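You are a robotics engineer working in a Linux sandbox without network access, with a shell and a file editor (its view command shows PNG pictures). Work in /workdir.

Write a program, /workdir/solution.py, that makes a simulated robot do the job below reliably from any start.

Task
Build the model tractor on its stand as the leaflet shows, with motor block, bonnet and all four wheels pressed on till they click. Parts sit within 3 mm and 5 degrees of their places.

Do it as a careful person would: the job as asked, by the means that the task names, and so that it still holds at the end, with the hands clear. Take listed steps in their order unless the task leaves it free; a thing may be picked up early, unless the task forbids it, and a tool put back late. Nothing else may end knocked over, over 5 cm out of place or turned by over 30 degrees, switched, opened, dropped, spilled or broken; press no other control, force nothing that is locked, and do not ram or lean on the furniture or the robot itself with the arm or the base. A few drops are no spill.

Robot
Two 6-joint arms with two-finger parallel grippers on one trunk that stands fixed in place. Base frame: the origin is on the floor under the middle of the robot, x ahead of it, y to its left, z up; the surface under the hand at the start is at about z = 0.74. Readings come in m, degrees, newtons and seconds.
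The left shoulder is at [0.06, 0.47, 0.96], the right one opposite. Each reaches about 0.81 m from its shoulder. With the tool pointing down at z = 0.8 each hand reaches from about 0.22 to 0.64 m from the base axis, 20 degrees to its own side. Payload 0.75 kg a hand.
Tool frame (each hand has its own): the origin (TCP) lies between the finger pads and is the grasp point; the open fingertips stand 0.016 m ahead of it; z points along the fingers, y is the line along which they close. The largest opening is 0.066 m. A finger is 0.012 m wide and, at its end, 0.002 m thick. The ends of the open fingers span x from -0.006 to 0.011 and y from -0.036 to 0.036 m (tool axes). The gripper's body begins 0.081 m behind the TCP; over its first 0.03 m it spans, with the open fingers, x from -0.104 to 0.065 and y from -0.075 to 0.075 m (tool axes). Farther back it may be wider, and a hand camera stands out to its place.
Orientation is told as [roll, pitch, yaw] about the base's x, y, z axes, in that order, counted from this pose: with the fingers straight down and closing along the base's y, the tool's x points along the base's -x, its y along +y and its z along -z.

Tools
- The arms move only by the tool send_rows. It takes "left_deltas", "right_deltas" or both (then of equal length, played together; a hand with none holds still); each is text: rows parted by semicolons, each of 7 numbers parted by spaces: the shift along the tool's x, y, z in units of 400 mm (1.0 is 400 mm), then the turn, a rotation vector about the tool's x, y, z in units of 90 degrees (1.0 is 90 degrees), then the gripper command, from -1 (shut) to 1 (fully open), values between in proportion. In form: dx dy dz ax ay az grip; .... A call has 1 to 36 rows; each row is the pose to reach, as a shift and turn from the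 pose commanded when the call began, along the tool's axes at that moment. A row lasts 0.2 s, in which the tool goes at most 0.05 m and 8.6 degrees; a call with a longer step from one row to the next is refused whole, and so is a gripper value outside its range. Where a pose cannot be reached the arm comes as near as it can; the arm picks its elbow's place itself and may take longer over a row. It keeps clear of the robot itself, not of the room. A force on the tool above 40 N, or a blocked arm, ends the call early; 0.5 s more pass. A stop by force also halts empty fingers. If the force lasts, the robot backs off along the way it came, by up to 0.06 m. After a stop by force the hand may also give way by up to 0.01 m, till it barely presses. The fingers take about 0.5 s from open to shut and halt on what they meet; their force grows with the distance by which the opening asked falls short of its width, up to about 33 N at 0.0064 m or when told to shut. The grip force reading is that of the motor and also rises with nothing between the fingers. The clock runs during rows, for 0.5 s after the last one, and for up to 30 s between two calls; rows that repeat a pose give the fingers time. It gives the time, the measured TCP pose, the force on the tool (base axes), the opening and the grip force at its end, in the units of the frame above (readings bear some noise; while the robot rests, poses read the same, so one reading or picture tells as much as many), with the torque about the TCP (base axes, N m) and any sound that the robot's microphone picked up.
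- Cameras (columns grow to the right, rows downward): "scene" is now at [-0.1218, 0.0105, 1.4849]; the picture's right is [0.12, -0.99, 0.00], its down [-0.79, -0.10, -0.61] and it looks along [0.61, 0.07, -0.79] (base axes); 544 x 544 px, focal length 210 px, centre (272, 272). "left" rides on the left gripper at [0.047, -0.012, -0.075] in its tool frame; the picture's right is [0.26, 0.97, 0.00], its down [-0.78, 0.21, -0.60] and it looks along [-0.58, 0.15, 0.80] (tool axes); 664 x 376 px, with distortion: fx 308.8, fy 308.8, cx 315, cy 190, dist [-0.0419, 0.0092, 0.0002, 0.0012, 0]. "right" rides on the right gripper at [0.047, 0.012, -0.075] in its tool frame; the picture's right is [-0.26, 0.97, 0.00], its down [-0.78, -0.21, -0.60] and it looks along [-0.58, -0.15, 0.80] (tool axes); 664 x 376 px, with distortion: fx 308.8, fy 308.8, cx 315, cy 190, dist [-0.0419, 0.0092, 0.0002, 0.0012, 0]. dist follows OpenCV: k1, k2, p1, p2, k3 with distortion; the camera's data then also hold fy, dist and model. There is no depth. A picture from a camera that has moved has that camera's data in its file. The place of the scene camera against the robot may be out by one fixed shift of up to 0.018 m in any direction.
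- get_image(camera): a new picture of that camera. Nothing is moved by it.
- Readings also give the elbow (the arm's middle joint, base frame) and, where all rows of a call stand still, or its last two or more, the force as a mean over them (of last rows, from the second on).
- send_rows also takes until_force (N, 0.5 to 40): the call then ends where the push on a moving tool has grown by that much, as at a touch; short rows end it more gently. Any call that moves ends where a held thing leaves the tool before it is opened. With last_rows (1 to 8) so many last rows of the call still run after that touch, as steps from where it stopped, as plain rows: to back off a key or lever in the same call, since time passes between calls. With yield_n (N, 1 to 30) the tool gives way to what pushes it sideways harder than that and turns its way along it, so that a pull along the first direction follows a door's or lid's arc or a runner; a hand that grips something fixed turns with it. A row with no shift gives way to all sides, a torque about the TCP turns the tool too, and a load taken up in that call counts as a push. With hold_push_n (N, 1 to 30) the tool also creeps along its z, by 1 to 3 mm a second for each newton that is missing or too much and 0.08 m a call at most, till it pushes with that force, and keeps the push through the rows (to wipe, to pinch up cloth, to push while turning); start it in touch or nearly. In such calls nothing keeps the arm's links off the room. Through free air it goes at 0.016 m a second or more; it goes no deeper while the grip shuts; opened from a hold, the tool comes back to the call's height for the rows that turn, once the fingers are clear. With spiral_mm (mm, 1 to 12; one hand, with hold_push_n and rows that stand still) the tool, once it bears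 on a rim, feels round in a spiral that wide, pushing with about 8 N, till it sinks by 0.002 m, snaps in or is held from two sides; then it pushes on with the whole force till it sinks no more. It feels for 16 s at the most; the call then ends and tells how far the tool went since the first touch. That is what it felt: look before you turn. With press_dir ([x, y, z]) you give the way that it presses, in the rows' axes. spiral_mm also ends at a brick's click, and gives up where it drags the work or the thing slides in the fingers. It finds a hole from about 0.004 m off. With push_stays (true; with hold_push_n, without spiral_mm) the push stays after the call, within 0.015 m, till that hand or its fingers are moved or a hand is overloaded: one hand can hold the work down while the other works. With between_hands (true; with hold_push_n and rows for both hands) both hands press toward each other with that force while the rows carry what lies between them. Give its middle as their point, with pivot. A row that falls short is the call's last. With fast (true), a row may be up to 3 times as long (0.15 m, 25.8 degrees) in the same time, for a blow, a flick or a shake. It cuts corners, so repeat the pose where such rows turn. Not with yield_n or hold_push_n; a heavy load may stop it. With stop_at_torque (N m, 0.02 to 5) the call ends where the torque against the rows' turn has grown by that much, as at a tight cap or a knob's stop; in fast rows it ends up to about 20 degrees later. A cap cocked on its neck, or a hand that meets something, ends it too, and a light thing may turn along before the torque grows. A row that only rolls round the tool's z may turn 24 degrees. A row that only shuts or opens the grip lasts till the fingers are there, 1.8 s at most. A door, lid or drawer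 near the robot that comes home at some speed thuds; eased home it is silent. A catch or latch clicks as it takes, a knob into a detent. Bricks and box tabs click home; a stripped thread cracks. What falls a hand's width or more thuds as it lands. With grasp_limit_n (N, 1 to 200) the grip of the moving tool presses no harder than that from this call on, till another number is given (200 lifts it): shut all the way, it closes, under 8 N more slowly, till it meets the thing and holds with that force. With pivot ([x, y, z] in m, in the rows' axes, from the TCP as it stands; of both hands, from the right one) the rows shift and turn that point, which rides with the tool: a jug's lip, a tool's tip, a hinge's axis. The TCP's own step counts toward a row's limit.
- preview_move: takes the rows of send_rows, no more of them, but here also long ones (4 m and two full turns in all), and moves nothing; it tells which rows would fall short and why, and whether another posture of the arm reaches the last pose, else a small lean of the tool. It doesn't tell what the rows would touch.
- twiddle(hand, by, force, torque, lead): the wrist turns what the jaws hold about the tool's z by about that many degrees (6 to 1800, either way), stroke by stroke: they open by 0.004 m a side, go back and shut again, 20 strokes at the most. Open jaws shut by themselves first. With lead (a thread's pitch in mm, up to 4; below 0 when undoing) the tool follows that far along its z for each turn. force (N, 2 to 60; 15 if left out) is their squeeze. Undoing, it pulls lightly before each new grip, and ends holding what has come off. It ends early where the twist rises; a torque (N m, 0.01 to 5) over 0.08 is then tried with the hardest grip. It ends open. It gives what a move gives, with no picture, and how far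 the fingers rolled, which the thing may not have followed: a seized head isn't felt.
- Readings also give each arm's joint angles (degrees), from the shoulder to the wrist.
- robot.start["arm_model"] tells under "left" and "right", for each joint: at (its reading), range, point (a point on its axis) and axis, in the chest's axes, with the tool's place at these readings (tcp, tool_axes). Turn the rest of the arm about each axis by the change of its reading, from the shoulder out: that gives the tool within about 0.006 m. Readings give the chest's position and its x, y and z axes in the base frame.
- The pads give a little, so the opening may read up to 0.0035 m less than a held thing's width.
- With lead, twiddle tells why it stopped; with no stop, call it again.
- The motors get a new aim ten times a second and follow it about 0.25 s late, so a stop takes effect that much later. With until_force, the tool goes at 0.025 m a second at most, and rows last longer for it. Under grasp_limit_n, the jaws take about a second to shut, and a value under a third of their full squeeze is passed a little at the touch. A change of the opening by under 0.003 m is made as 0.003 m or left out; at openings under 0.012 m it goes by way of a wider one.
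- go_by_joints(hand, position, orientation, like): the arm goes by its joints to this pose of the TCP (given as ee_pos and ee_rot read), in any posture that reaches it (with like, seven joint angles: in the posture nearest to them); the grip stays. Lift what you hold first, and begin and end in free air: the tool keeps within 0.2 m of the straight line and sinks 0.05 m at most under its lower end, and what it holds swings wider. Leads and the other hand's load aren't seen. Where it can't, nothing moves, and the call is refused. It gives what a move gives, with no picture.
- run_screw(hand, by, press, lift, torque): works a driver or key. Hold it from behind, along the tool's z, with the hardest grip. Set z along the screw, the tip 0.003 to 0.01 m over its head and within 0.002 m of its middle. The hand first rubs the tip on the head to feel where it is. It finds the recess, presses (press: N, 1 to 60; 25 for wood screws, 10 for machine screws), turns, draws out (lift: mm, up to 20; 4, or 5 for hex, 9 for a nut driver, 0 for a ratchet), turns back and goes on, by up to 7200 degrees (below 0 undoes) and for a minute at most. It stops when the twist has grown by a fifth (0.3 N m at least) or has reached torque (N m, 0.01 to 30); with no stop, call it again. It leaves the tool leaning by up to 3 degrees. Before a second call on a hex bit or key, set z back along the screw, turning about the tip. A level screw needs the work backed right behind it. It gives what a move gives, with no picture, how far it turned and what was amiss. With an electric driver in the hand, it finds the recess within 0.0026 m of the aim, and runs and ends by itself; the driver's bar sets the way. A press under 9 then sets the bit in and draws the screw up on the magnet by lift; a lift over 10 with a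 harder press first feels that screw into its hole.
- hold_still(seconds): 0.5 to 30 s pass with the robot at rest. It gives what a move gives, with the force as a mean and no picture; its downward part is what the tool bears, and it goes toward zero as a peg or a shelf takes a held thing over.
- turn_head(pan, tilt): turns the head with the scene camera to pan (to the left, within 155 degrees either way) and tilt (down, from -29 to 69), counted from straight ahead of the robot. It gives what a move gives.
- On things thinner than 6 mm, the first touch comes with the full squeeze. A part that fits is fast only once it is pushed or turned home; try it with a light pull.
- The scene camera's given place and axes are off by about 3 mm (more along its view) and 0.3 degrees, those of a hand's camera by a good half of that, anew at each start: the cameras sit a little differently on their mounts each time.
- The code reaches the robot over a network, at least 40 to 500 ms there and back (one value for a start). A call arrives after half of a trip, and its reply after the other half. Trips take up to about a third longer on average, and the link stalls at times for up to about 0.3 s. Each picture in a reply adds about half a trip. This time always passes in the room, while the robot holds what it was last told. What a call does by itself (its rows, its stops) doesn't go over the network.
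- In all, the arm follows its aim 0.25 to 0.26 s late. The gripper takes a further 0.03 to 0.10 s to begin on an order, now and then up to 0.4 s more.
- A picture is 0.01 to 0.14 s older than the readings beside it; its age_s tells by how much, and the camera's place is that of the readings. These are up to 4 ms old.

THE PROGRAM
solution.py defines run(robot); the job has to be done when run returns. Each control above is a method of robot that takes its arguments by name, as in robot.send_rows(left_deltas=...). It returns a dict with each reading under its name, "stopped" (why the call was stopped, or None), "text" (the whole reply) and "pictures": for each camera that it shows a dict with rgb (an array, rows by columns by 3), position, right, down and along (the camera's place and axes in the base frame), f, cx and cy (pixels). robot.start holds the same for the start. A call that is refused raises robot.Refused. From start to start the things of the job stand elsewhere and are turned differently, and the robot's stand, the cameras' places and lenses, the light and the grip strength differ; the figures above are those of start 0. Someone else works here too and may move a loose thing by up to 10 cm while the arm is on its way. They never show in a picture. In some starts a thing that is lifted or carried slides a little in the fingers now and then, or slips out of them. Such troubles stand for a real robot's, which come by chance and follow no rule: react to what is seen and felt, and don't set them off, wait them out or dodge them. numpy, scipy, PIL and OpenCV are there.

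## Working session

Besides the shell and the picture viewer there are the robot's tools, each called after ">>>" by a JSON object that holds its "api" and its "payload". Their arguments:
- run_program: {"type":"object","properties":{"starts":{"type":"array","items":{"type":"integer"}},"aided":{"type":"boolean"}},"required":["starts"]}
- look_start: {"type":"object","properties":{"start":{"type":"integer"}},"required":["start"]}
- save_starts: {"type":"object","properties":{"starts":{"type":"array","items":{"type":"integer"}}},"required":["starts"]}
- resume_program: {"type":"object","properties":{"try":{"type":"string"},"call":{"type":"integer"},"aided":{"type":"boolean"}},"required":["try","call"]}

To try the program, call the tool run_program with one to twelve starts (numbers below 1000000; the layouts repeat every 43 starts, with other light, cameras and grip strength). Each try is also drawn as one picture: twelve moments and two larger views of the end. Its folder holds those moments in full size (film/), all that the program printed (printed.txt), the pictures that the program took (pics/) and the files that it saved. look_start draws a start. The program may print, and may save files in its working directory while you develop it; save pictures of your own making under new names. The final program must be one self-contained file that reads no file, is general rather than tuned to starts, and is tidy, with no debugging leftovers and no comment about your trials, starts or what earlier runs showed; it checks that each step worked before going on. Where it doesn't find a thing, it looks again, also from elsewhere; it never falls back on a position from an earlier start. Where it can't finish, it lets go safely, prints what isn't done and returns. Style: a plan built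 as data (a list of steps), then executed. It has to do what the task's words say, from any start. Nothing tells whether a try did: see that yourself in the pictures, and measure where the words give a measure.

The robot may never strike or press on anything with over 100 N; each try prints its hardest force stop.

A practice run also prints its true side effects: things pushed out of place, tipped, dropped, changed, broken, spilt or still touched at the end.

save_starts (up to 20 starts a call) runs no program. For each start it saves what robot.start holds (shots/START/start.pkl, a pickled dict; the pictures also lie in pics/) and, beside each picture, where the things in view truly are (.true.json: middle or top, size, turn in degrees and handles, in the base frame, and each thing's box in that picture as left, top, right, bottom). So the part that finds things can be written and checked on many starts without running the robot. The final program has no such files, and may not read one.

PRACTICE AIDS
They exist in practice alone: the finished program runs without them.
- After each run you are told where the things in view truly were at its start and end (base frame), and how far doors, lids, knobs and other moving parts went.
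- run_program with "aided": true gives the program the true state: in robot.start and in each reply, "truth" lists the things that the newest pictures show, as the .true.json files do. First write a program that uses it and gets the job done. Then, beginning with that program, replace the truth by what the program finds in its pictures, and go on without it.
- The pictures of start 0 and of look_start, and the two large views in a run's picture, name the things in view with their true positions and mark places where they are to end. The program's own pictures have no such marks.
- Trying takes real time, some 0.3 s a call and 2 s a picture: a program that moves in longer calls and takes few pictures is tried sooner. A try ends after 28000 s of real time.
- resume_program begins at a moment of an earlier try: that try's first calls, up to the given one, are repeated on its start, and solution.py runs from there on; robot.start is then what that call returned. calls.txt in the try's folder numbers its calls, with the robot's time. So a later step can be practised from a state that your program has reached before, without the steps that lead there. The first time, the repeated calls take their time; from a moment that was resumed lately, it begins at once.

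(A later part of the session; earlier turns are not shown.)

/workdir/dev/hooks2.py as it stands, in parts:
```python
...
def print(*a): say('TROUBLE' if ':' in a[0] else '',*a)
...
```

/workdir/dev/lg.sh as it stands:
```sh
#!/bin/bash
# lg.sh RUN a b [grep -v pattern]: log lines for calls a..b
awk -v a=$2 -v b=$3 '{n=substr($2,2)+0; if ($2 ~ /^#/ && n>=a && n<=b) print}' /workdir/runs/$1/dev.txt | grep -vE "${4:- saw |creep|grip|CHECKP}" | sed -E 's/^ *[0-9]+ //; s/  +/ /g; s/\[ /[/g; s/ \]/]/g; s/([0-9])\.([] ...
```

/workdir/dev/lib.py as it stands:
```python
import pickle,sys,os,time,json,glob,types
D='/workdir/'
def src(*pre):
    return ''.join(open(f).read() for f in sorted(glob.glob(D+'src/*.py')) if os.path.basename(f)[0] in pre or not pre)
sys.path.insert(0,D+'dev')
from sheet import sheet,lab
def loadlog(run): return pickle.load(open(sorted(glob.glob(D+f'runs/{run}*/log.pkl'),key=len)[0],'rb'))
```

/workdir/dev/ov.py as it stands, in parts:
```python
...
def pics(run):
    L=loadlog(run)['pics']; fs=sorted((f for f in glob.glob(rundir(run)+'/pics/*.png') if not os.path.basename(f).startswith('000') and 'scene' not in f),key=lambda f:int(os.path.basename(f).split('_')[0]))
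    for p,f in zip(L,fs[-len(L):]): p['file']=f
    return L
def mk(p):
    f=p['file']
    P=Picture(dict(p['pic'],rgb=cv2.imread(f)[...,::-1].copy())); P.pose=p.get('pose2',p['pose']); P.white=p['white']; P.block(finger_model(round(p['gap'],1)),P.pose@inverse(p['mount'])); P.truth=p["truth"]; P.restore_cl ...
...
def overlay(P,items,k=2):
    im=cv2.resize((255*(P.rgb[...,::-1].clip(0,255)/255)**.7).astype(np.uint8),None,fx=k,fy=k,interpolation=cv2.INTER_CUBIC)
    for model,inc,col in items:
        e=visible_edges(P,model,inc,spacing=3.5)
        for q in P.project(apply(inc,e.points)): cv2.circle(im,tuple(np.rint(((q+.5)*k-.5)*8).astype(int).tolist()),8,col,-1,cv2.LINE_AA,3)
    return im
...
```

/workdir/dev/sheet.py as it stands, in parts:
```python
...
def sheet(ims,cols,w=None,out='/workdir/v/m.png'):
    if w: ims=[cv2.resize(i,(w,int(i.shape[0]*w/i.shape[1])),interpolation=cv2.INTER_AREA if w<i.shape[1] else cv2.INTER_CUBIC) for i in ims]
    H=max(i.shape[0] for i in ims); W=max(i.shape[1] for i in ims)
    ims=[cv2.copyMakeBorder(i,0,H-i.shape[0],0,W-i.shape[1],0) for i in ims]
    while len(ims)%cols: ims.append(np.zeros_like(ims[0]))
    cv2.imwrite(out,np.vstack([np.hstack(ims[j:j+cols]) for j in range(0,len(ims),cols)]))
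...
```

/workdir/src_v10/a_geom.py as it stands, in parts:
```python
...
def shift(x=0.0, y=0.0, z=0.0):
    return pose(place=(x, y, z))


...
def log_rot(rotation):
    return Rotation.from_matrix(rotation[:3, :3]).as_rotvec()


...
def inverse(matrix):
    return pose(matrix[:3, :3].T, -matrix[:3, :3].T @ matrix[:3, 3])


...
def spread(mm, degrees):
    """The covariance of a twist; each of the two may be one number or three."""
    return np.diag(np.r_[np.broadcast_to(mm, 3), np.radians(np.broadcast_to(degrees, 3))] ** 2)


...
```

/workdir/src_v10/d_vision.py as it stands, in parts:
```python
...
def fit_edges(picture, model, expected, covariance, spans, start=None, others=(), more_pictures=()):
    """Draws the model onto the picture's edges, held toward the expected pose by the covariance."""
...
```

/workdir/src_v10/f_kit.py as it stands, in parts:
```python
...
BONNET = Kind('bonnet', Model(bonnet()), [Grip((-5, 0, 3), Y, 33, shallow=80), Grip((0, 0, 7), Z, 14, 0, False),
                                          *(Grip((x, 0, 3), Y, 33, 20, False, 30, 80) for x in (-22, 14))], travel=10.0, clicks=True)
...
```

View /workdir/v/m.png

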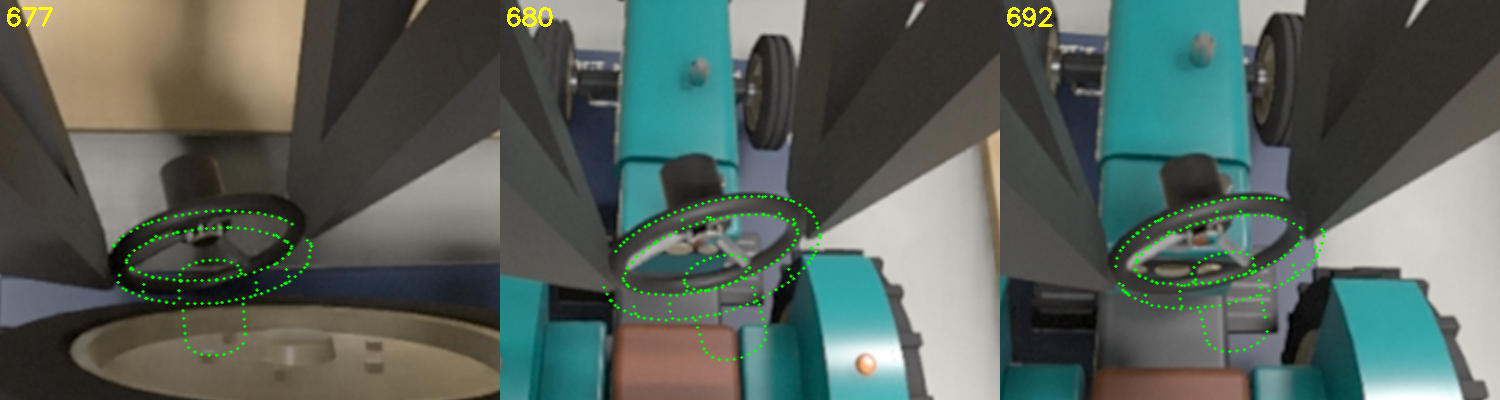

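```bash
cd /workdir; cat src/d_vision.py | sed -n 1,275p
```

```text
# ---------------------------------------------------------------- pictures

TABLE, BOARD = 740.0, 749.0


class Picture:
    """A camera picture with its lens, its colours measured against white, and where it was taken from."""

    def __init__(self, data):
        self.rgb = np.array(data['rgb'], np.float32)
        self.height, self.width = self.rgb.shape[:2]
        self.focal = data['f']
        self.matrix = np.array([[data['f'], 0, data['cx']], [0, data.get('fy', data['f']), data['cy']], [0, 0, 1.0]])
        self.lens = np.array(data.get('dist', np.zeros(5)), float)
        self.read_pose = squared_up([data['right'], data['down'], data['along']], np.array(data['position']) * 1000)
        self.pose = self.read_pose
        self.white = np.full(3, 200.0, np.float32)
        self.blocked = np.full((self.height, self.width), np.inf, np.float32)

    def project(self, points):
        """Pixels of points given in the camera's axes."""
        flat = points[..., :2] / np.maximum(points[..., 2:], 1.0)
        x, y = flat[..., 0], flat[..., 1]
        k1, k2, p1, p2, k3 = self.lens
        r = np.minimum(x * x + y * y, 3.0)
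        swell = 1 + r * (k1 + r * (k2 + r * k3))
        bent = np.stack([x * swell + 2 * p1 * x * y + p2 * (r + 2 * x * x),
                         y * swell + 2 * p2 * x * y + p1 * (r + 2 * y * y)], -1)
        return bent * self.matrix.diagonal()[:2] + self.matrix[:2, 2]

    def rays(self, pixels):
        flat = cv2.undistortPoints(np.asarray(pixels, float).reshape(-1, 1, 2), self.matrix, self.lens)[:, 0]
        return unit(np.c_[flat, np.ones(len(flat))])

    def shows(self, pixels, distance=1000.0, margin=3):
        """Which pixels lie in the picture and, at that distance, are not behind anything known."""
        u = np.clip(np.rint(pixels[..., 0]).astype(int), 0, self.width - 1)
        v = np.clip(np.rint(pixels[..., 1]).astype(int), 0, self.height - 1)
        inside = (u >= margin) & (u < self.width - margin) & (v >= margin) & (v < self.height - margin)
        return inside & (self.blocked[v, u] > distance)

    def block(self, model, where):
        """Notes how far away a known thing is in each pixel that it covers."""
        in_camera = inverse(self.pose) @ where
        corners = self.project(apply(in_camera, model.corners))
        left, top = np.maximum(corners.min(0) - 8, 0).astype(int)
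        right, bottom = np.minimum(corners.max(0) + 8, (self.width, self.height)).astype(int)
        if right > left + 2 and bottom > top + 2 and apply(in_camera, model.corners)[:, 2].max() > 0:
            grid = np.mgrid[top:bottom:2, left:right:2][::-1].transpose(1, 2, 0) + 0.5
            depth = model.cast(inverse(in_camera)[:3, 3], self.rays(grid) @ in_camera[:3, :3])[0].astype(np.float32)
            depth = depth.reshape(grid.shape[:2]).repeat(2, 0).repeat(2, 1)[:bottom - top, :right - left]
            patch = self.blocked[top:bottom, left:right]
            np.minimum(patch, cv2.erode(depth, np.ones((5, 5))), out=patch)

    def without(self, things):
        """A copy in which these things count as blocking the view."""
        picture = copy.copy(self)
        picture.blocked = self.blocked.copy()
        for thing in things:
            picture.block(thing.model.without_plate, thing.pose)
        return picture

    @cached_property
    def relief(self):
        """How much brighter each pixel is than its surroundings, in the channel in which the boards are darkest."""
        shades = self.rgb[..., np.argmin(self.white * (1.16, 1, 0.79))]
        around = cv2.medianBlur(shades[::4, ::4].clip(0, 255).astype(np.uint8), 25)
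        return np.log((shades + 10) / (cv2.resize(around, shades.shape[::-1]).astype(np.float32) + 10)).clip(-0.3, 0.3)

    def pixels_of(self, points):
        return self.project(apply(inverse(self.pose), points))

    def ground(self, pixels, height=TABLE):
        """Where the rays through these pixels meet a level plane."""
        rays = self.rays(pixels) @ self.pose[:3, :3].T
        return self.pose[:3, 3] + rays * ((height - self.pose[2, 3]) / np.minimum(rays[:, 2:], -0.01))

    def grid(self, step):
        return np.mgrid[step // 2:self.height:step, step // 2:self.width:step][::-1].transpose(1, 2, 0)

    def sample(self, pixels):
        return cv2.remap(self.rgb, pixels.astype(np.float32), None, cv2.INTER_LINEAR, borderMode=cv2.BORDER_REPLICATE)

    def colour_cast(self):
        """The camera's own tint, from a picture of the table: the least warm of its bright pixels are the table's white."""
        rgb = cv2.blur(self.rgb, (5, 5))[::4, ::4].reshape(-1, 3)
        bright = rgb[rgb.mean(1) > 0.7 * np.percentile(rgb.mean(1), 90)]
        bright = bright[bright.max(1) <= max(252, np.percentile(bright.max(1), 2))]
        table = bright[np.argsort(bright[:, 0] / bright[:, 2])[len(bright) // 10:len(bright) * 3 // 10]]
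        return np.median(table / table[:, 1:2], axis=0)

    def restore_clipped(self):
        """Where red or blue is clipped, gives it the value that goes with the other two in the table and the boards."""
        red, green, blue = np.moveaxis(self.rgb / self.white + 0.05, -1, 0)
        ratios = {0: np.clip(0.6 * np.log(green / blue), 0, 0.15), 2: -np.clip(1.6 * np.log(red / green), 0, 0.3)}
        for channel, ratio in ratios.items():
            missing = (green - 0.05) * np.exp(ratio) * self.white[channel] - self.rgb[..., channel]
            self.rgb[..., channel] += np.clip((self.rgb[..., channel] - 238) / 10, 0, 1) * missing.clip(0)

    def tones(self, rgb):
        """Log brightness and two log colour ratios against white."""
        r, g, b = np.moveaxis(np.log((rgb + 6) / (self.white + 6) + 0.03), -1, 0)
        return np.stack([(r + g + b) / 3, r - g, g - b], -1)


def likeness(tones, colours, shade=0.0):
    """From 0 to 1: how well tones fit the colours with these indices, which may lie in some shade."""
    miss = tones - COLOUR_MEANS[colours]
    miss[..., 0] -= np.clip(miss[..., 0], -shade, 0)
    miss /= COLOUR_SPREADS[colours]
    return (1 + (miss * miss).sum(-1) / 8) ** -3


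def colour_evidence(tones):
    """For each colour, the log odds against the table, the boards and the stand's plate. Cream may look just like a board."""
    fits = likeness(tones[..., None, :], np.arange(len(COLOURS))) * COLOUR_PEAKS
    plate = np.array(COLOUR_NAMES) == 'blue'
    ground = np.maximum(fits[..., -2:].max(-1, keepdims=True), fits[..., plate] * ~plate)
    odds = np.log((fits + 0.02) / (ground + 0.02)).astype(np.float32)
    odds[..., CREAM] = odds[..., CREAM].clip(-0.2)
    return odds


@dataclass
class Edges:
    """Visible edge points of a model, in its own axes, with the colours on either side."""
    points: np.ndarray
    across: np.ndarray
    inner: np.ndarray
    outer: np.ndarray
    trust: np.ndarray
    source: tuple


def visible_edges(picture, model, in_camera, others=(), spacing=3.0):
    """others: (model, pose in the camera) of things that may hide the model or lie behind it."""
    eye = inverse(in_camera)[:3, 3]
    points, across, outline, edge, share = model.edges(eye, spacing / picture.focal)
    seen = apply(in_camera, points)
    keep = picture.shows(picture.project(seen), np.linalg.norm(seen, axis=1) - 1.5) & (seen[:, 2] > 25)
    points, across, outline, edge, share = (a[keep] for a in (points, across, outline, edge, share))
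    owner = model.owner[edge]
    rays = points + across * 0.2 - eye
    distance = np.linalg.norm(rays, axis=1)
    rays = unit(rays)
    depth, hit, normal = model.cast(eye, rays, owner)
    inner, outer = model.colours[owner], np.where(hit < 0, -1, model.colours[hit])
    for other, other_in_camera in others:
        relative = inverse(other_in_camera) @ in_camera
        other_depth, other_hit, _ = other.cast(apply(relative, eye), rays @ relative[:3, :3].T)
        outer = np.where(other_depth < depth, other.colours[other_hit], outer)
        depth = np.minimum(depth, other_depth)
    outer = np.where(outline, outer, inner)
    flush = np.einsum('eij,ej->ei', model.sides[edge], normal).max(1) > 0.9
    seam = outline & (outer == inner) & (depth < distance + 1.5) & flush
    keep = (depth > distance - 0.8 - model.radii[owner]) & ~seam
    trust = np.where(outer == inner, np.where(outline, 0.5, 0.35), 1.0)
    return Edges(points[keep], across[keep], inner[keep], outer[keep], trust[keep], (edge[keep], share[keep]))


def match_edges(picture, edges, in_camera, span):
    """Seeks each edge within span pixels across itself. Gives the offsets, their worth and their Jacobian."""
    seen = apply(in_camera, edges.points)
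    pixels = picture.project(seen)
    nudged = [picture.project(seen + axis * 0.01) for axis in in_camera[:3, :3].T]
    moves = (np.stack(nudged, -1) - pixels[..., None]) / 0.01
    sight = unit(edges.points - inverse(in_camera)[:3, 3])
    along = unit(np.einsum('nij,nj->ni', moves, np.cross(sight, edges.across)))
    normal = along[:, ::-1] * [1, -1]
    normal *= np.sign(np.einsum('ni,nij,nj->n', normal, moves, edges.across))[:, None]
    steps = np.arange(-span - 3, span + 4)
    line = pixels[:, None] + normal[:, None] * steps[:, None]
    rgb = sum(picture.sample(line + along[:, None] * side) for side in (-1.2, 0, 1.2)) / 3
    slope = np.linalg.norm(rgb[:, 2:] - rgb[:, :-2], axis=2)[:, 1:-1]
    before, here, after = slope[:, :-2], slope[:, 1:-1], slope[:, 2:]
    fine = 0.5 * (before - after) / np.minimum(before - 2 * here + after, -1e-6)
    offsets = steps[3:-3] + np.clip(fine, -0.5, 0.5)
    contrast = here / (rgb[:, 3:-3].mean(2) + 40)
    worth = contrast ** 2 / (contrast ** 2 + 0.15 ** 2) * ((here >= before) & (here > after))
    tones = picture.tones(rgb)
    inside = likeness(tones, edges.inner[:, None], 0.7)
    outside = np.where(edges.outer[:, None] < 0, 1 - 0.8 * likeness(tones, edges.inner[:, None]),
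                       likeness(tones, edges.outer[:, None], 0.7))
    worth *= (0.1 + 0.9 * np.sqrt(inside[:, 1:-5])) * (0.1 + 0.9 * np.sqrt(outside[:, 5:-1]))
    worth *= picture.shows(line[:, 3:-3], np.linalg.norm(seen, axis=1)[:, None] - 1.5)
    best = (worth * np.exp(-(offsets / span) ** 2)).argmax(1)
    rows = np.arange(len(best))
    gradient = np.einsum('ni,nij->nj', normal, moves)
    return offsets[rows, best], worth[rows, best], np.c_[gradient, np.cross(edges.points, gradient)]


@dataclass
class Fit:
    """A model's pose in the camera, how firmly the edges hold it, and the share of them that was found."""
    in_camera: np.ndarray
    information: np.ndarray
    support: float
    edges: int


def fit_edges(picture, model, expected, covariance, spans, start=None, others=(), more_pictures=()):
    """Draws the model onto the picture's edges, held toward the expected pose by the covariance."""
    fit = Fit(expected if start is None else start, np.zeros((6, 6)), 0.0, 0)
    prior = np.linalg.inv(covariance)
    for span in spans:
        matches = []
        for view in (picture, *more_pictures):
            in_view = inverse(view.pose) @ picture.pose @ fit.in_camera
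            edges = visible_edges(view, model, in_view, others)
            if len(edges.points) >= 8:
                matches.append((*match_edges(view, edges, in_view, span), edges.trust))
        if not matches:
            return Fit(fit.in_camera, np.zeros((6, 6)), 0.0, 0)
        offsets, worth, jacobian, trust = map(np.concatenate, zip(*matches))
        worth = worth * trust
        pull = prior @ untwist(inverse(fit.in_camera) @ expected)
        step = np.zeros(6)
        for pass_number in range(1, 6):
            weights = worth / (1 + ((offsets - jacobian @ step) / max(0.8, span / pass_number)) ** 2) ** 2
            weights *= 2 / np.sqrt(1 + weights.sum() / 4)
            information = (jacobian.T * weights) @ jacobian
            step = np.linalg.solve(information + prior + spread(0.1, 60), (jacobian.T * weights) @ offsets + pull)
        found = worth * np.exp(-(offsets - jacobian @ step) ** 2 / 1.5)
        fit = Fit(fit.in_camera @ twist(step), information, found.sum() / trust.sum(), len(worth))
    return fit


# ---------------------------------------------------------------- searching a picture


def edge_field(image, scale):
    """Edge strength from 0 to 1 as a vector at twice the edge's angle."""
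    across, down = (cv2.Sobel(image, cv2.CV_32F, dx, 1 - dx, scale=0.25) for dx in (1, 0))
    strength = (across * across + down * down).sum(2) + scale ** 2
    return np.dstack([(across * across - down * down).sum(2), 2 * (across * down).sum(2)]) / strength[..., None]


class Window:
    """The picture round one line of sight, as evidence for each colour and for edges."""

    def __init__(self, picture, centre, half_width, cell):
        self.axes, self.cell = swing(Z, unit(centre)), float(cell)
        self.half, self.pitch = int(half_width / cell), cell / np.linalg.norm(centre)
        steps = np.arange(-self.half, self.half + 1) * self.pitch
        self.rays = apply(self.axes, unit(np.dstack([*np.meshgrid(steps, steps), np.ones((len(steps),) * 2)])))
        pixels = picture.project(self.rays * 1000)
        blurred = cv2.GaussianBlur(picture.rgb, (0, 0), max(0.5, 0.45 * self.pitch * picture.focal))
        rgb = cv2.remap(blurred, pixels.astype(np.float32), None, cv2.INTER_LINEAR)
        shown = cv2.erode(picture.shows(pixels, np.linalg.norm(centre) + 150).astype(np.float32), None)[..., None]
        self.evidence = colour_evidence(picture.tones(rgb)) * shown
        self.edges = cv2.GaussianBlur(edge_field(np.log(rgb + 40), 0.15) * shown, (0, 0), 0.7)
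        self.relief = cv2.remap(picture.relief, pixels.astype(np.float32), None, cv2.INTER_LINEAR) * shown[..., 0]
        self.up = picture.pose[2, :3]

    def match(self, model, in_camera, slide=True):
        """The best score for the model, slid across the window if asked, and its pose there."""
        middle = apply(in_camera, model.middle)
        reach = min(self.half, int(model.reach / np.linalg.norm(middle) / self.pitch) + 3) if slide else self.half
        if slide:
            in_camera = swing(unit(middle), self.axes[:3, 2]) @ in_camera
        rays = self.rays[self.half - reach:self.half + reach + 1, self.half - reach:self.half + reach + 1]
        _, hit, normal = model.cast(inverse(in_camera)[:3, 3], rays.reshape(-1, 3) @ in_camera[:3, :3])
        colour = np.where(hit < 0, -1, model.colours[hit]).reshape(rays.shape[:2])
        used = np.unique(model.colours)
        layers = (colour[..., None] == used).astype(np.float32)
        drawing = np.dstack([layers, 0.25 * normal.reshape(rays.shape) * (colour[..., None] >= 0)]).astype(np.float32)
        template = np.dstack([layers * self.cell ** 2, edge_field(drawing, 0.4) * self.cell * 12])
        image = np.dstack([self.evidence[..., used], self.edges])
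        if model.main_colour == CREAM:
            shading = (colour == CREAM) * (normal @ (self.up @ in_camera[:3, :3]) - 0.35).reshape(colour.shape)
            template = np.dstack([template, (shading * self.cell ** 2 * 12).astype(np.float32)])
            image = np.dstack([image, self.relief])
        scores = sum(cv2.matchTemplate(image[..., i], template[..., i], cv2.TM_CCORR) for i in range(image.shape[2]))
        row, column = np.unravel_index(scores.argmax(), scores.shape)
        return scores.max(), swing(self.axes[:3, 2], self.rays[row + reach, column + reach]) @ in_camera
```

```bash
cd /workdir; dev/lg.sh 023_start332 262 345 ' saw |CHECKP|creep' 170 | head -48; python3 dev/ov.py 023_start332 '[272,275,278,281,284,287,290,293,296,300,303,321]' 3 520; cp v/m.png v/m1.png; dev/lg.sh 023_start337 205 262 ' saw |CHECKP' 200 | head -40; python3 dev/ov.py 023_start337 "list(range(208,235))" 3 520
```

```text
#266 f.push 5 [2.6 0.3 14.6] r[0.2 -0.5 0.1] F [-6 -11 8] 
#270 f.push 5 [0.4 1.1 15] r[0.2 -0.4 0.1] F [5 7 7] 
#270 f.land True [0.4 1.1 15] r[0.2 -0.4 0.1] F [5 7 7] 
#271 f.push 5 2.0 [-0.2 -0.5 14.8] r[-0.2 -0.3 0.4] F [-5 -8 3] 
#272 >> the right tool went since the first touch: [0.0008, 0.0054, -0.0001]
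#273 feel_round went [1.8 3.5 -0.1] press [-0.25 -0.29 -0.92] dt 18
#273 f.engage False [2 2.8 14.6] r[-0.6 -0.9 -3.1] F [-4 -6 -2] 
#275 f.watch True [-1.5 3.4 32.4] r[1.8 0.7 -4.7] F [2 4 -5] 
#276 grip 66.0 gap 66.0 0.0
#278 NOT SEEN left bonnet
#279 f.witness False [-0 4.6 36.7] r[2.1 0.2 -4.6] F [7 10 -3] 
#284 f.push 5 [2.6 1.3 14.5] r[0.6 -0.6 -0.2] F [-3 -3 9] 
#288 f.push 5 [1 -2.7 12.6] r[0.7 0.2 -0.3] F [-1 -1 -1] 
#292 f.push 5 [0.9 1 14.4] r[0.4 -0.6 -0.2] F [0 2 12] 
#292 f.land True [0.9 1 14.4] r[0.4 -0.6 -0.2] F [0 2 12] 
#293 f.push 5 2.0 [0.8 0.9 14.1] r[0.3 -0.8 -0.1] F [-2 -3 9] 
#294 >> the right tool went since the first touch: [0.0007, -0.0032, -0.0036] | stopped in row 10 (right hand): it sank and bears again, or is held from two sides; the co
#295 feel_round went [0.4 -3.4 -4] press [-0.25 -0.3 -0.92] dt 13
#295 f.engage False [0.9 -2.5 10.1] r[0.6 0.5 -0.2] F [-3 -3 3] 
#297 f.watch True [-0.2 -3 28] r[0.8 0.5 0.2] F [1 2 -7] 
#300 NOT SEEN left bonnet
#301 f.witness False [0.9 -2 31.9] r[0.9 0.2 0.2] F [3 3 -5] 
#306 f.push 5 [1.6 -1.5 12.9] r[0.1 -0.7 0] F [4 5 12] 
#310 f.push 5 [1.9 2.4 14.5] r[0.3 -0.1 -1.2] F [0 2 11] 
#314 f.push 5 [0.7 -1.6 10.2] r[-0.3 -0.3 -0.3] F [-1 -1 9] 
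#314 f.land True [0.7 -1.6 10.2] r[-0.3 -0.3 -0.3] F [-1 -1 9] 
#315 f.push 5 2.0 [0.9 -1.5 9.9] r[-0.3 -0.4 -0.8] F [-3 -3 10] 
#316 >> the right tool went since the first touch: [0.0007, -0.0006, 0.0003]
#317 feel_round went [-0.1 -0.3 -0] press [-0.25 -0.29 -0.92] dt 18
#317 f.engage False [0.7 -1.8 9.8] r[-0.4 1.5 0.1] F [-3 -5 2] 
#319 f.watch True [3.1 -1 28.4] r[-1 3.9 1.9] F [0 2 -5] 
#321 NOT SEEN left bonnet
#322 f.witness False [3.8 0.5 32] r[-0.8 3.8 2] F [2 5 -4] 
#327 f.push 5 [2 1.6 14.7] r[0.9 -0.2 0] F [-3 -5 10] 
#331 f.push 5 [2.1 -1.2 10] r[-0.5 -0.5 0.5] F [-4 -6 5] 
#335 f.push 5 [3.5 1.7 14.6] r[0.4 -0.2 -0.4] F [-8 -13 6] 
#335 f.land True [3.5 1.7 14.6] r[0.4 -0.2 -0.4] F [-8 -13 6] 
#336 f.push 5 2.0 [5.7 2.3 14.2] r[0.4 0 -0.8] F [3 5 12] 
#336 f.engage False [5.7 2.3 14.2] r[0.4 0 -0.8] F [3 5 12] 
#337 < stop NOHOLD
#344 grip 37 gap 37.5 0.1
#345 < put bonnet@[357 -400 755] tilt6 yaw80
#345 TROUBLE fit the bonnet: the bonnet does not go on
#209 ways 7730/0.41 6694/0.32 3880/0.33 3828/0.32
#213 < inspect True bonnet@[641 -274 761] tilt1 yaw109 TRUE[5 1 -1] tilt0 yaw109
#213 < pick Hold(165 right w33 tcp[639 -277 774] z[0.3 -0.16 -0.94] x[-0.3 0.9 -0.3] inpart z[-0.3 -0.2 -0.9] y[0.1 -1 0.2] p[-2 3 24])
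#216 creep [-0.6 0.5 -0] 0.4
#217 creep [1.5 3.4 0.8] 0.6
#219 grip 0 gap 0.0 22.4
#220 grip 16 gap 15.9 0.0
#221 TROUBLE fit the bonnet: the fingers did not close on the bonnet as they should
#223 grip 66.0 gap 66.0 0.1
#225 < refind_chassis
#227 grip 66.0 gap 65.7 0.2
#231 ways 9427/0.52 8042/0.43 5146/0.44 4848/0.43
#235 < inspect True bonnet@[662 -267 757] tilt14 yaw109 TRUE[5 1 -0] tilt16 yaw109
#235 < pick NOHOLD
#235 TROUBLE fit the bonnet: there is no way to take the bonnet
#238 < refind_chassis
#243 ways 8976/0.50 7604/0.41 4553/0.40 4525/0.39
#247 < inspect True bonnet@[662 -268 758] tilt16 yaw108 TRUE[5 2 -1] tilt16 yaw109
#247 < pick NOHOLD
#247 TROUBLE fit the bonnet: there is no way to take the bonnet
#250 < refind_chassis
#255 ways 8473/0.46 7080/0.38 4578/0.31 4400/0.31
#259 < inspect True bonnet@[662 -267 757] tilt16 yaw108 TRUE[5 1 -0] tilt16 yaw109
#259 < pick NOHOLD
#259 TROUBLE fit the bonnet: there is no way to take the bonnet
#262 < refind_chassis
```

View /workdir/v/m1.png

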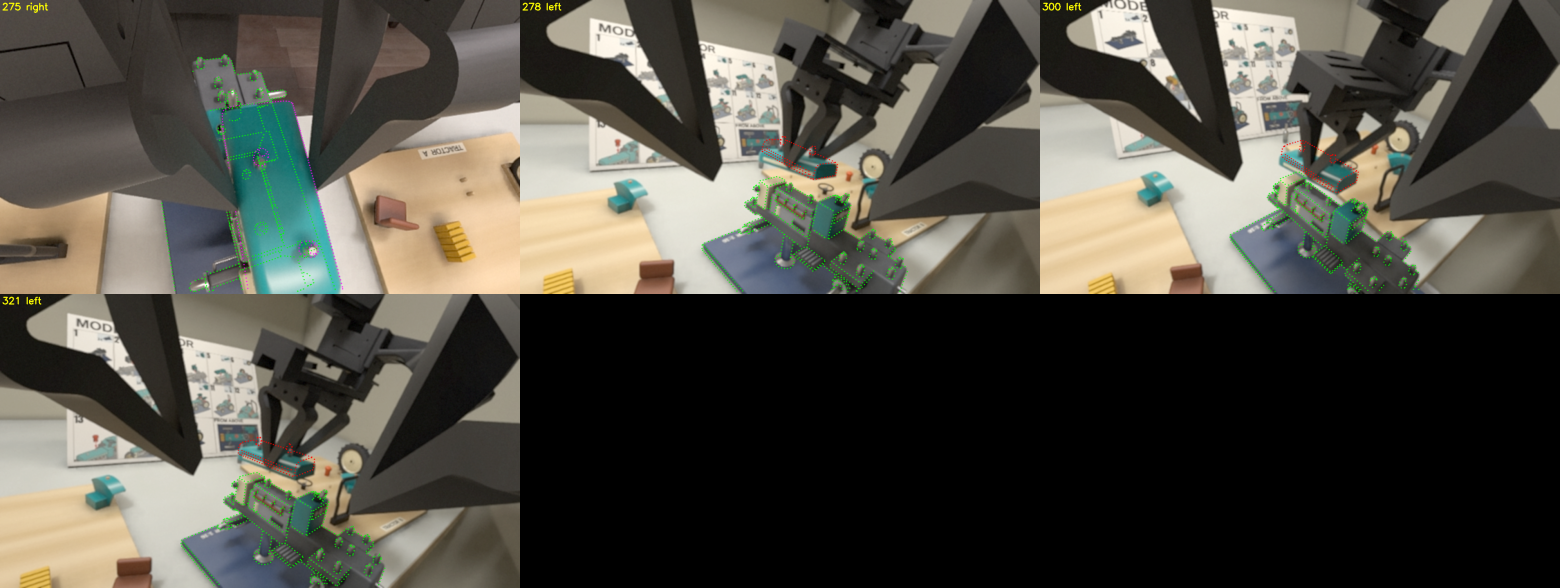

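View /workdir/v/m.png

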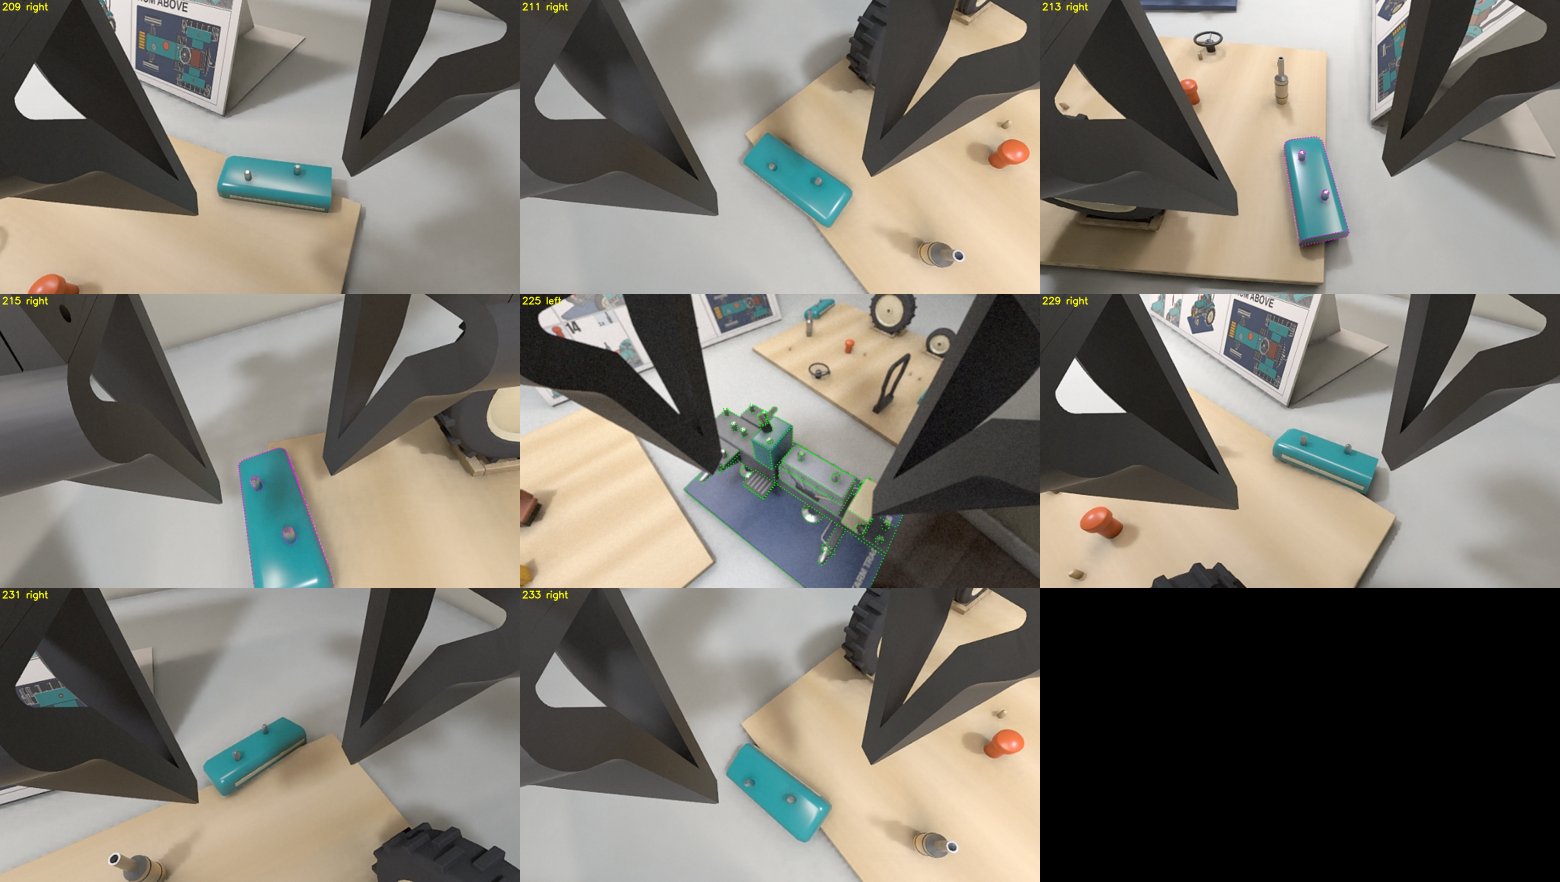

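```bash
cd /workdir; grep -hE "TROUBLE.*slipped" runs/01[5-9]_start*/dev.txt runs/023*/dev.txt /dev/null -H | sed -E 's/runs.//; s/.dev.txt: *[0-9]+//; s/TROUBLE//' ; grep -hE "TROUBLE" runs/01[79]_start*/dev.txt runs/023*/dev.txt -H | grep -E "no way to take" | sed -E 's/runs.//; s/.dev.txt:.*TROUBLE//' | sort | uniq -c
cat > /tmp/t21.py <<'E'
import sys; sys.argv=['x']; __name__='x'; exec(open('/workdir/dev/ov.py').read())
L={p['call']:p for p in pics('023_start332')}; ims=[]
for c in (275,278,300,321):
    p=L[c]; P=mk(p)
    name,before,after,r,f=[t for t in p['tried'] if t[0]=='bonnet'][0]
    res=[]
    for mm in (-8,-5,0,5):
        g=before@shift(z=mm)
        fit=fit_edges(P,BONNET.model,g,spread(4,8),(8,5,3,2,2))
        res.append((fit.support,fit.edges,mm,fit))
        print(c,mm,round(fit.support,2),fit.edges,(inverse(before)@fit.in_camera)[:3,3],np.degrees(log_rot(inverse(before)@fit.in_camera)))
    best=max(res,key=lambda r:r[0])[3]
    ims.append(lab(overlay(P,[(BONNET.model,best.in_camera,(0,255,0))])[::-1,::-1][200:750,450:1000].copy(),str(c)))
sheet(ims,4,450)
E
python3 /tmp/t21.py;  dev/lg.sh 023_start332 236 266 'CHECKP|creep' 170 | head -40
```

```text
015_start26 #234  fit the bonnet: the bonnet slipped out of the fingers
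015_start26 #325  fit the bonnet: the bonnet slipped out of the fingers
015_start28 #243  fit the bonnet: the bonnet slipped out of the fingers
015_start28 #519  fit the left front wheel: the front wheel slipped out of the fingers
015_start38 #111  fit the motor block: the motor block slipped out of the fingers
015_start38 #155  fit the grille: the grille slipped out of the fingers
016_start19 #110  fit the motor block: the motor block slipped out of the fingers
016_start7 #289  fit the bonnet: the bonnet slipped out of the fingers
017_start44 #544  fit the left mudguard: the mudguard slipped out of the fingers
017_start44 #561  fit the left mudguard: the mudguard slipped out of the fingers
017_start44 #900  fit the right mudguard: the mudguard slipped out of the fingers
017_start49 #449  fit the left front wheel: the front wheel slipped out of the fingers
017_start61 #212  fit the dash: the dash slipped out of the fingers
017_start82 #88  fit the motor block: the motor block slipped out of the fingers
017_start82 #129  fit the motor block: the motor block slipped out of the fingers
019_start108 #243  fit the bonnet: the bonnet slipped out of the fingers
019_start108 #263  fit the bonnet: the bonnet slipped out of the fingers
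019_start108 #303  fit the bonnet: the bonnet slipped out of the fingers
019_start123 #582  fit the right mudguard: the mudguard slipped out of the fingers
019_start98 #220  fit the bonnet: the bonnet slipped out of the fingers
019_start98 #251  fit the bonnet: the bonnet slipped out of the fingers
019_start98 #271  fit the bonnet: the bonnet slipped out of the fingers
019_start98 #291  fit the bonnet: the bonnet slipped out of the fingers
019_start98 #313  fit the bonnet: the bonnet slipped out of the fingers
023_start303 #502  fit the ballast: the ballast slipped out of the fingers
023_start328 #150  fit the grille: the grille slipped out of the fingers
023_start328 #259  fit the dash: the dash slipped out of the fingers
023_start333 #164  fit the grille: the grille slipped out of the fingers
023_start333 #581  fit the left mudguard: the mudguard slipped out of the fingers
      3 017_start44 fit the roll bar: there is no way to take the roll bar
      2 017_start49 fit the grille: there is no way to take the grille
      4 017_start53 fit the exhaust: there is no way to take the exhaust
      2 017_start54 fit the grille: there is no way to take the grille
      1 017_start60 fit the exhaust: there is no way to take the exhaust
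      1 017_start67 fit the grille: there is no way to take the grille
      1 017_start73 fit the grille: there is no way to take the grille
      2 017_start82 fit the grille: there is no way to take the grille
      5 019_start106 fit the motor block: there is no way to take the motor block
      1 019_start108 fit the bonnet: there is no way to take the bonnet
      1 019_start112 fit the exhaust: there is no way to take the exhaust
      5 019_start86 fit the motor block: there is no way to take the motor block
      1 019_start94 fit the exhaust: there is no way to take the exhaust
      1 023_start335 fit the steering wheel: there is no way to take the steering wheel
      6 023_start337 fit the bonnet: there is no way to take the bonnet
275 -8 0.14 208 [-0.1  1.1 -5.7] [ 3.4 -0.6 -0.2]
275 -5 0.39 224 [-1.5  0.7 -1.4] [5.6 8.  0.4]
275 0 0.39 221 [-0.9  0.1 -0. ] [ 5.6  5.9 -0.5]
275 5 0.37 274 [-3.2  0.9 -2.5] [ 1.3  5.9 -0.2]
278 -8 0.41 147 [-0.4  0.7 -6.4] [2.9 7.5 3.9]
278 -5 0.41 146 [-1.   1.1 -6.2] [3.  7.6 3.7]
278 0 0.21 146 [ 1.3  2.  -2.9] [ 2.6  2.  -0. ]
278 5 0.1 159 [1.1 1.9 6.2] [-0.7 -2.8  5.4]
300 -8 0.35 162 [ 0.   0.9 -6.9] [3.6 5.6 2.8]
300 -5 0.35 164 [-0.6  1.6 -6.3] [3.6 5.8 2.5]
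300 0 0.17 167 [-0.2  1.5 -2.3] [1.9 0.1 1. ]
300 5 0.07 173 [0.9 0.8 6.3] [-3.5 -3.7  2.8]
321 -8 0.37 152 [-1.2  0.  -5.5] [3.8 1.1 1.9]
321 -5 0.37 149 [-1.5  0.3 -5.4] [3.9 1.2 1.7]
321 0 0.22 155 [-0.3  0.  -2.1] [ 4.4 -4.5 -0.5]
321 5 0.18 149 [-1.3  0.4  1.6] [ 1.4  1.7 -1.3]
#236 saw r bonnet 0.43 280 [0.2 0.6 0.6] [-2.7 0.7 -0.2]
#240 grip 48 gap 48.6 0.0
#241 < put bonnet@[357 -398 752] tilt0 yaw80
#242 grip 66.0 gap 66.0 0.0
#246 ways 8286/0.44 7406/0.38 3759/0.38 3676/0.39
#250 saw r bonnet 0.35 153 [-0.9 -0.1 0.6] [-0.4 -0.5 -0.2]
#250 < inspect True bonnet@[357 -399 753] tilt6 yaw80 TRUE[-0 0 -2] tilt0 yaw80
#250 < pick Hold(32 right w33 tcp[356 -412 760] z[-0.05 0.27 -0.96] x[0.2 0.9 0.3] inpart z[0.3 0 -1] y[-0 -1 0] p[-12 -0 18])
#252 saw r bonnet 0.37 234 [0.2 -0.3 -0.1] [-0.4 -0.1 0.3]
#256 grip 0 gap 32.7 33.4
#256 < pick bonnet@[357 -399 753] tilt5 yaw80
#258 saw r bonnet 0.35 286 [0.8 -0 -0.2] [-1.9 -1.1 -0.5]
#258 FITTING bonnet right z [0.24 0.07 -0.97] x [1 0.1 0.2]
#261 saw r bonnet 0.24 265 [1.6 0.2 2] [-5.8 0.7 0.5]
#261 saw r chassis 0.51 246 [-0.2 -1.2 -1.5] [-0.3 0 -0.3]
#261 f.watch True [-1.7 1 36.8] r[-5.4 0.5 0.7] F [-8 -14 -2] 
#266 f.push 5 [2.6 0.3 14.6] r[0.2 -0.5 0.1] F [-6 -11 8] 
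```

View /workdir/v/m.png

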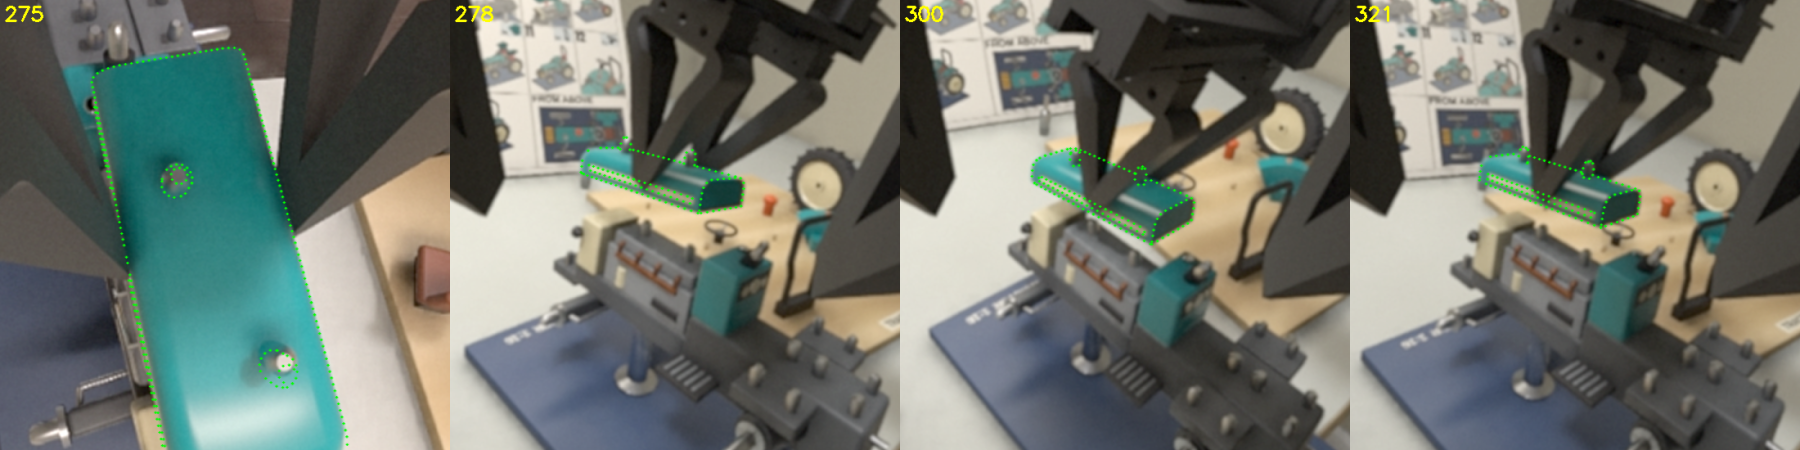

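```bash
cd /workdir; ls runs/023_start332 | head -20; grep -E "^ *[0-9]+ #[0-9]+ +stand" runs/023_start*/dev.txt | sed -E 's/runs.023_//; s/.dev.txt: *[0-9]+//' | cut -c1-130; cat > /tmp/t22.py <<'E'
import sys; sys.argv=['x']; __name__='x'; exec(open('/workdir/dev/ov.py').read())
for p in pics('023_start332'):
    t=[t for t in p['truth'] if 'chassis' in t['name']]
    if t:
        t=t[0]; s=(tuple(np.round(np.array(t['centre'])*1000)),t.get('tilt'),t.get('yaw'))
        if s!=globals().get('last'): print(p['call'],*s[0],s[1:]); last=s
E
python3 /tmp/t22.py | tail -40; sed -n 1,80p src/h_search.py; cat dev/x8.py
```

```text
calls.txt
ck_148.pkl
ck_183.pkl
ck_217.pkl
ck_491.pkl
ck_531.pkl
ck_57.pkl
ck_576.pkl
ck_602.pkl
ck_636.pkl
ck_671.pkl
ck_697.pkl
ck_729.pkl
ck_755.pkl
ck_80.pkl
ck_800.pkl
ck_845.pkl
ck_871.pkl
ck_897.pkl
ck_923.pkl
start303 #57 stand [473.74 -15.37 739.95] 179.5 -> [360.     4.63 739.95] front 259.0
start305 #57 stand [505.6   34.86 739.93] 156.91 -> [373.    24.86 739.93] front 301.0
start317 #57 stand [473.79  -0.63 739.94] 4.55 -> [376.    29.37 739.94] front 304.0
start324 #57 stand [469.65 -10.7  739.96] -179.49 -> [360.    -0.7  739.96] front 253.0
start326 #57 stand [392.57  41.46 739.83] 179.44 -> [360.     1.46 739.83] front 253.0
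start328 #57 stand [419.65  39.09 739.96] -179.29 -> [360.    -0.91 739.96] front 208.0
start330 #57 stand [466.03  33.99 739.92] 179.55 -> [360.     3.99 739.92] front 250.0
start332 #57 stand [508.7   29.19 739.94] 5.17 -> [376.    29.19 739.94] front 298.0
start333 #57 stand [477.38  60.58 739.97] 178.71 -> [370.    60.58 739.97] front 298.0
start335 #57 stand [416.25  35.06 739.93] 179.95 -> [360.     5.06 739.93] front 205.0
start337 #57 stand [476.    34.01 739.94] -166.15 -> [367.    44.01 739.94] front 295.0
start341 #57 stand [474.86 -16.3  739.96] -179.93 -> [360.     3.7  739.96] front 256.0
5 508.0 29.0 784.0 (0, 95.0)
77 379.0 30.0 784.0 (0, 97.0)
180 378.0 31.0 784.0 (1, 97.0)
183 379.0 31.0 784.0 (0, 97.0)
214 378.0 31.0 784.0 (1, 97.0)
217 379.0 31.0 784.0 (0, 97.0)
319 379.0 30.0 784.0 (0, 97.0)
380 379.0 31.0 784.0 (0, 97.0)
485 379.0 30.0 784.0 (0, 97.0)
531 378.0 31.0 784.0 (1, 97.0)
535 375.0 35.0 783.0 (1, 94.0)


# ---------------------------------------------------------------- finding the parts


def from_above(picture, height):
    """The pixel of each cell of the table at this height, and which cells the picture shows."""
    points = apply(inverse(picture.pose), np.dstack([CELLS, np.full(CELLS.shape[:2], height)]))
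    pixels = picture.project(points)
    distance = np.linalg.norm(points, axis=2)
    shown = picture.shows(pixels, distance + 150) & (points[..., 2] > 0.6 * distance) & (distance < 450)
    shown &= picture.pose[2, 3] - height > 0.5 * distance
    return np.where(shown[..., None], pixels, 0).astype(np.float32), shown


def blurred(image, sigma):
    return cv2.GaussianBlur(image.astype(np.float32), (0, 0), sigma)


def corner_strength(picture):
    """High where sharp edges of several directions lie close together, as on a part and not on a shadow or a rim."""
    field = edge_field(np.log(picture.rgb + 40), 0.2) * cv2.erode(np.isinf(picture.blocked).astype(np.float32), np.ones((7, 7)))[..., None]
    strength = np.linalg.norm(field, axis=2)
    return blurred(strength ** 2, 9) - np.linalg.norm(blurred(field * strength[..., None], 9), axis=2)


class Ground:
    """The table from above: where it is bare, where the boards lie, and where a part may be set down."""

    def __init__(self):
        self.seen, self.bare, self.wood, self.plain = np.zeros((4, *CELLS.shape[:2]), np.float32)

    def add(self, picture):
        pixels, shown = from_above(picture, BOARD)
        tones = picture.tones(picture.sample(pixels))
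        bare, wood, pale_grain = (likeness(cv2.blur(tones, (2, 2)) + warmer, COLOUR_NAMES.index(name)) > 0.12
                                  for name, warmer in (('table', 0), ('wood', 0), ('wood', np.array([0, 0.07, 0.11]))))
        plain = (bare | wood | pale_grain) & (abs(tones[..., 0] - cv2.medianBlur(tones[..., 0], 5)) < 0.1)
        for tally, cells in ((self.seen, True), (self.bare, bare), (self.wood, wood), (self.plain, plain)):
            tally += shown & cells

    def clear(self, cells):
        """Notes that these cells are bare."""
        self.seen[cells] = self.bare[cells] = self.plain[cells] = 1

    def most(self, tally, share=0.5):
        return (tally > share * self.seen).astype(np.uint8)

    @property
    def front(self):
        """The x of the table's near edge."""
        share = (self.bare + self.wood).sum(1) / (self.seen.sum(1) + 30)
        return CELLS[np.argmax(np.convolve(share > 0.5, np.ones(5))[4:] == 5), 0, 0] + CELL

    @property
    def boards(self):
        """The cells that the boards cover, with their rims."""
        wood = cv2.morphologyEx(self.most(self.wood), cv2.MORPH_OPEN, np.ones((7, 7)))
        outlines = cv2.findContours(wood, cv2.RETR_EXTERNAL, cv2.CHAIN_APPROX_SIMPLE)[0]
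        boards = np.zeros_like(wood)
        for outline in sorted(outlines, key=cv2.contourArea)[-2:]:
            cv2.fillConvexPoly(boards, np.rint(cv2.boxPoints(cv2.minAreaRect(outline))).astype(np.int32), 1)
        return boards > 0

    def heights(self):
        """How low a hand may go over each cell. It stays high over the far corners, which are no part of the job."""
        boards = self.boards
        across = CELLS[0, boards.any(0), 1]
        outside = (CELLS[..., 1] > across.max(initial=300) + 20) | (CELLS[..., 1] < across.min(initial=-300) - 60)
        return np.where(outside & (CELLS[..., 0] > self.front + 255), TABLE + 100, np.where(boards, BOARD, TABLE))

    def level_room(self):
        """For each cell, how far the plain ground of one height reaches round it."""
        plain = self.most(self.plain, 0.6) & (CELLS[..., 0] > self.front) & (self.heights() < TABLE + 50)
        boards = self.boards
        levels = (~boards, cv2.erode(boards.astype(np.uint8), np.ones((7, 7))))
        return sum(cv2.distanceTransform(plain & level, cv2.DIST_L2, 5) for level in levels) * CELL


def candidates(pictures, kind, front, count):
CAP=3100
run=guarded(dev_run)
```

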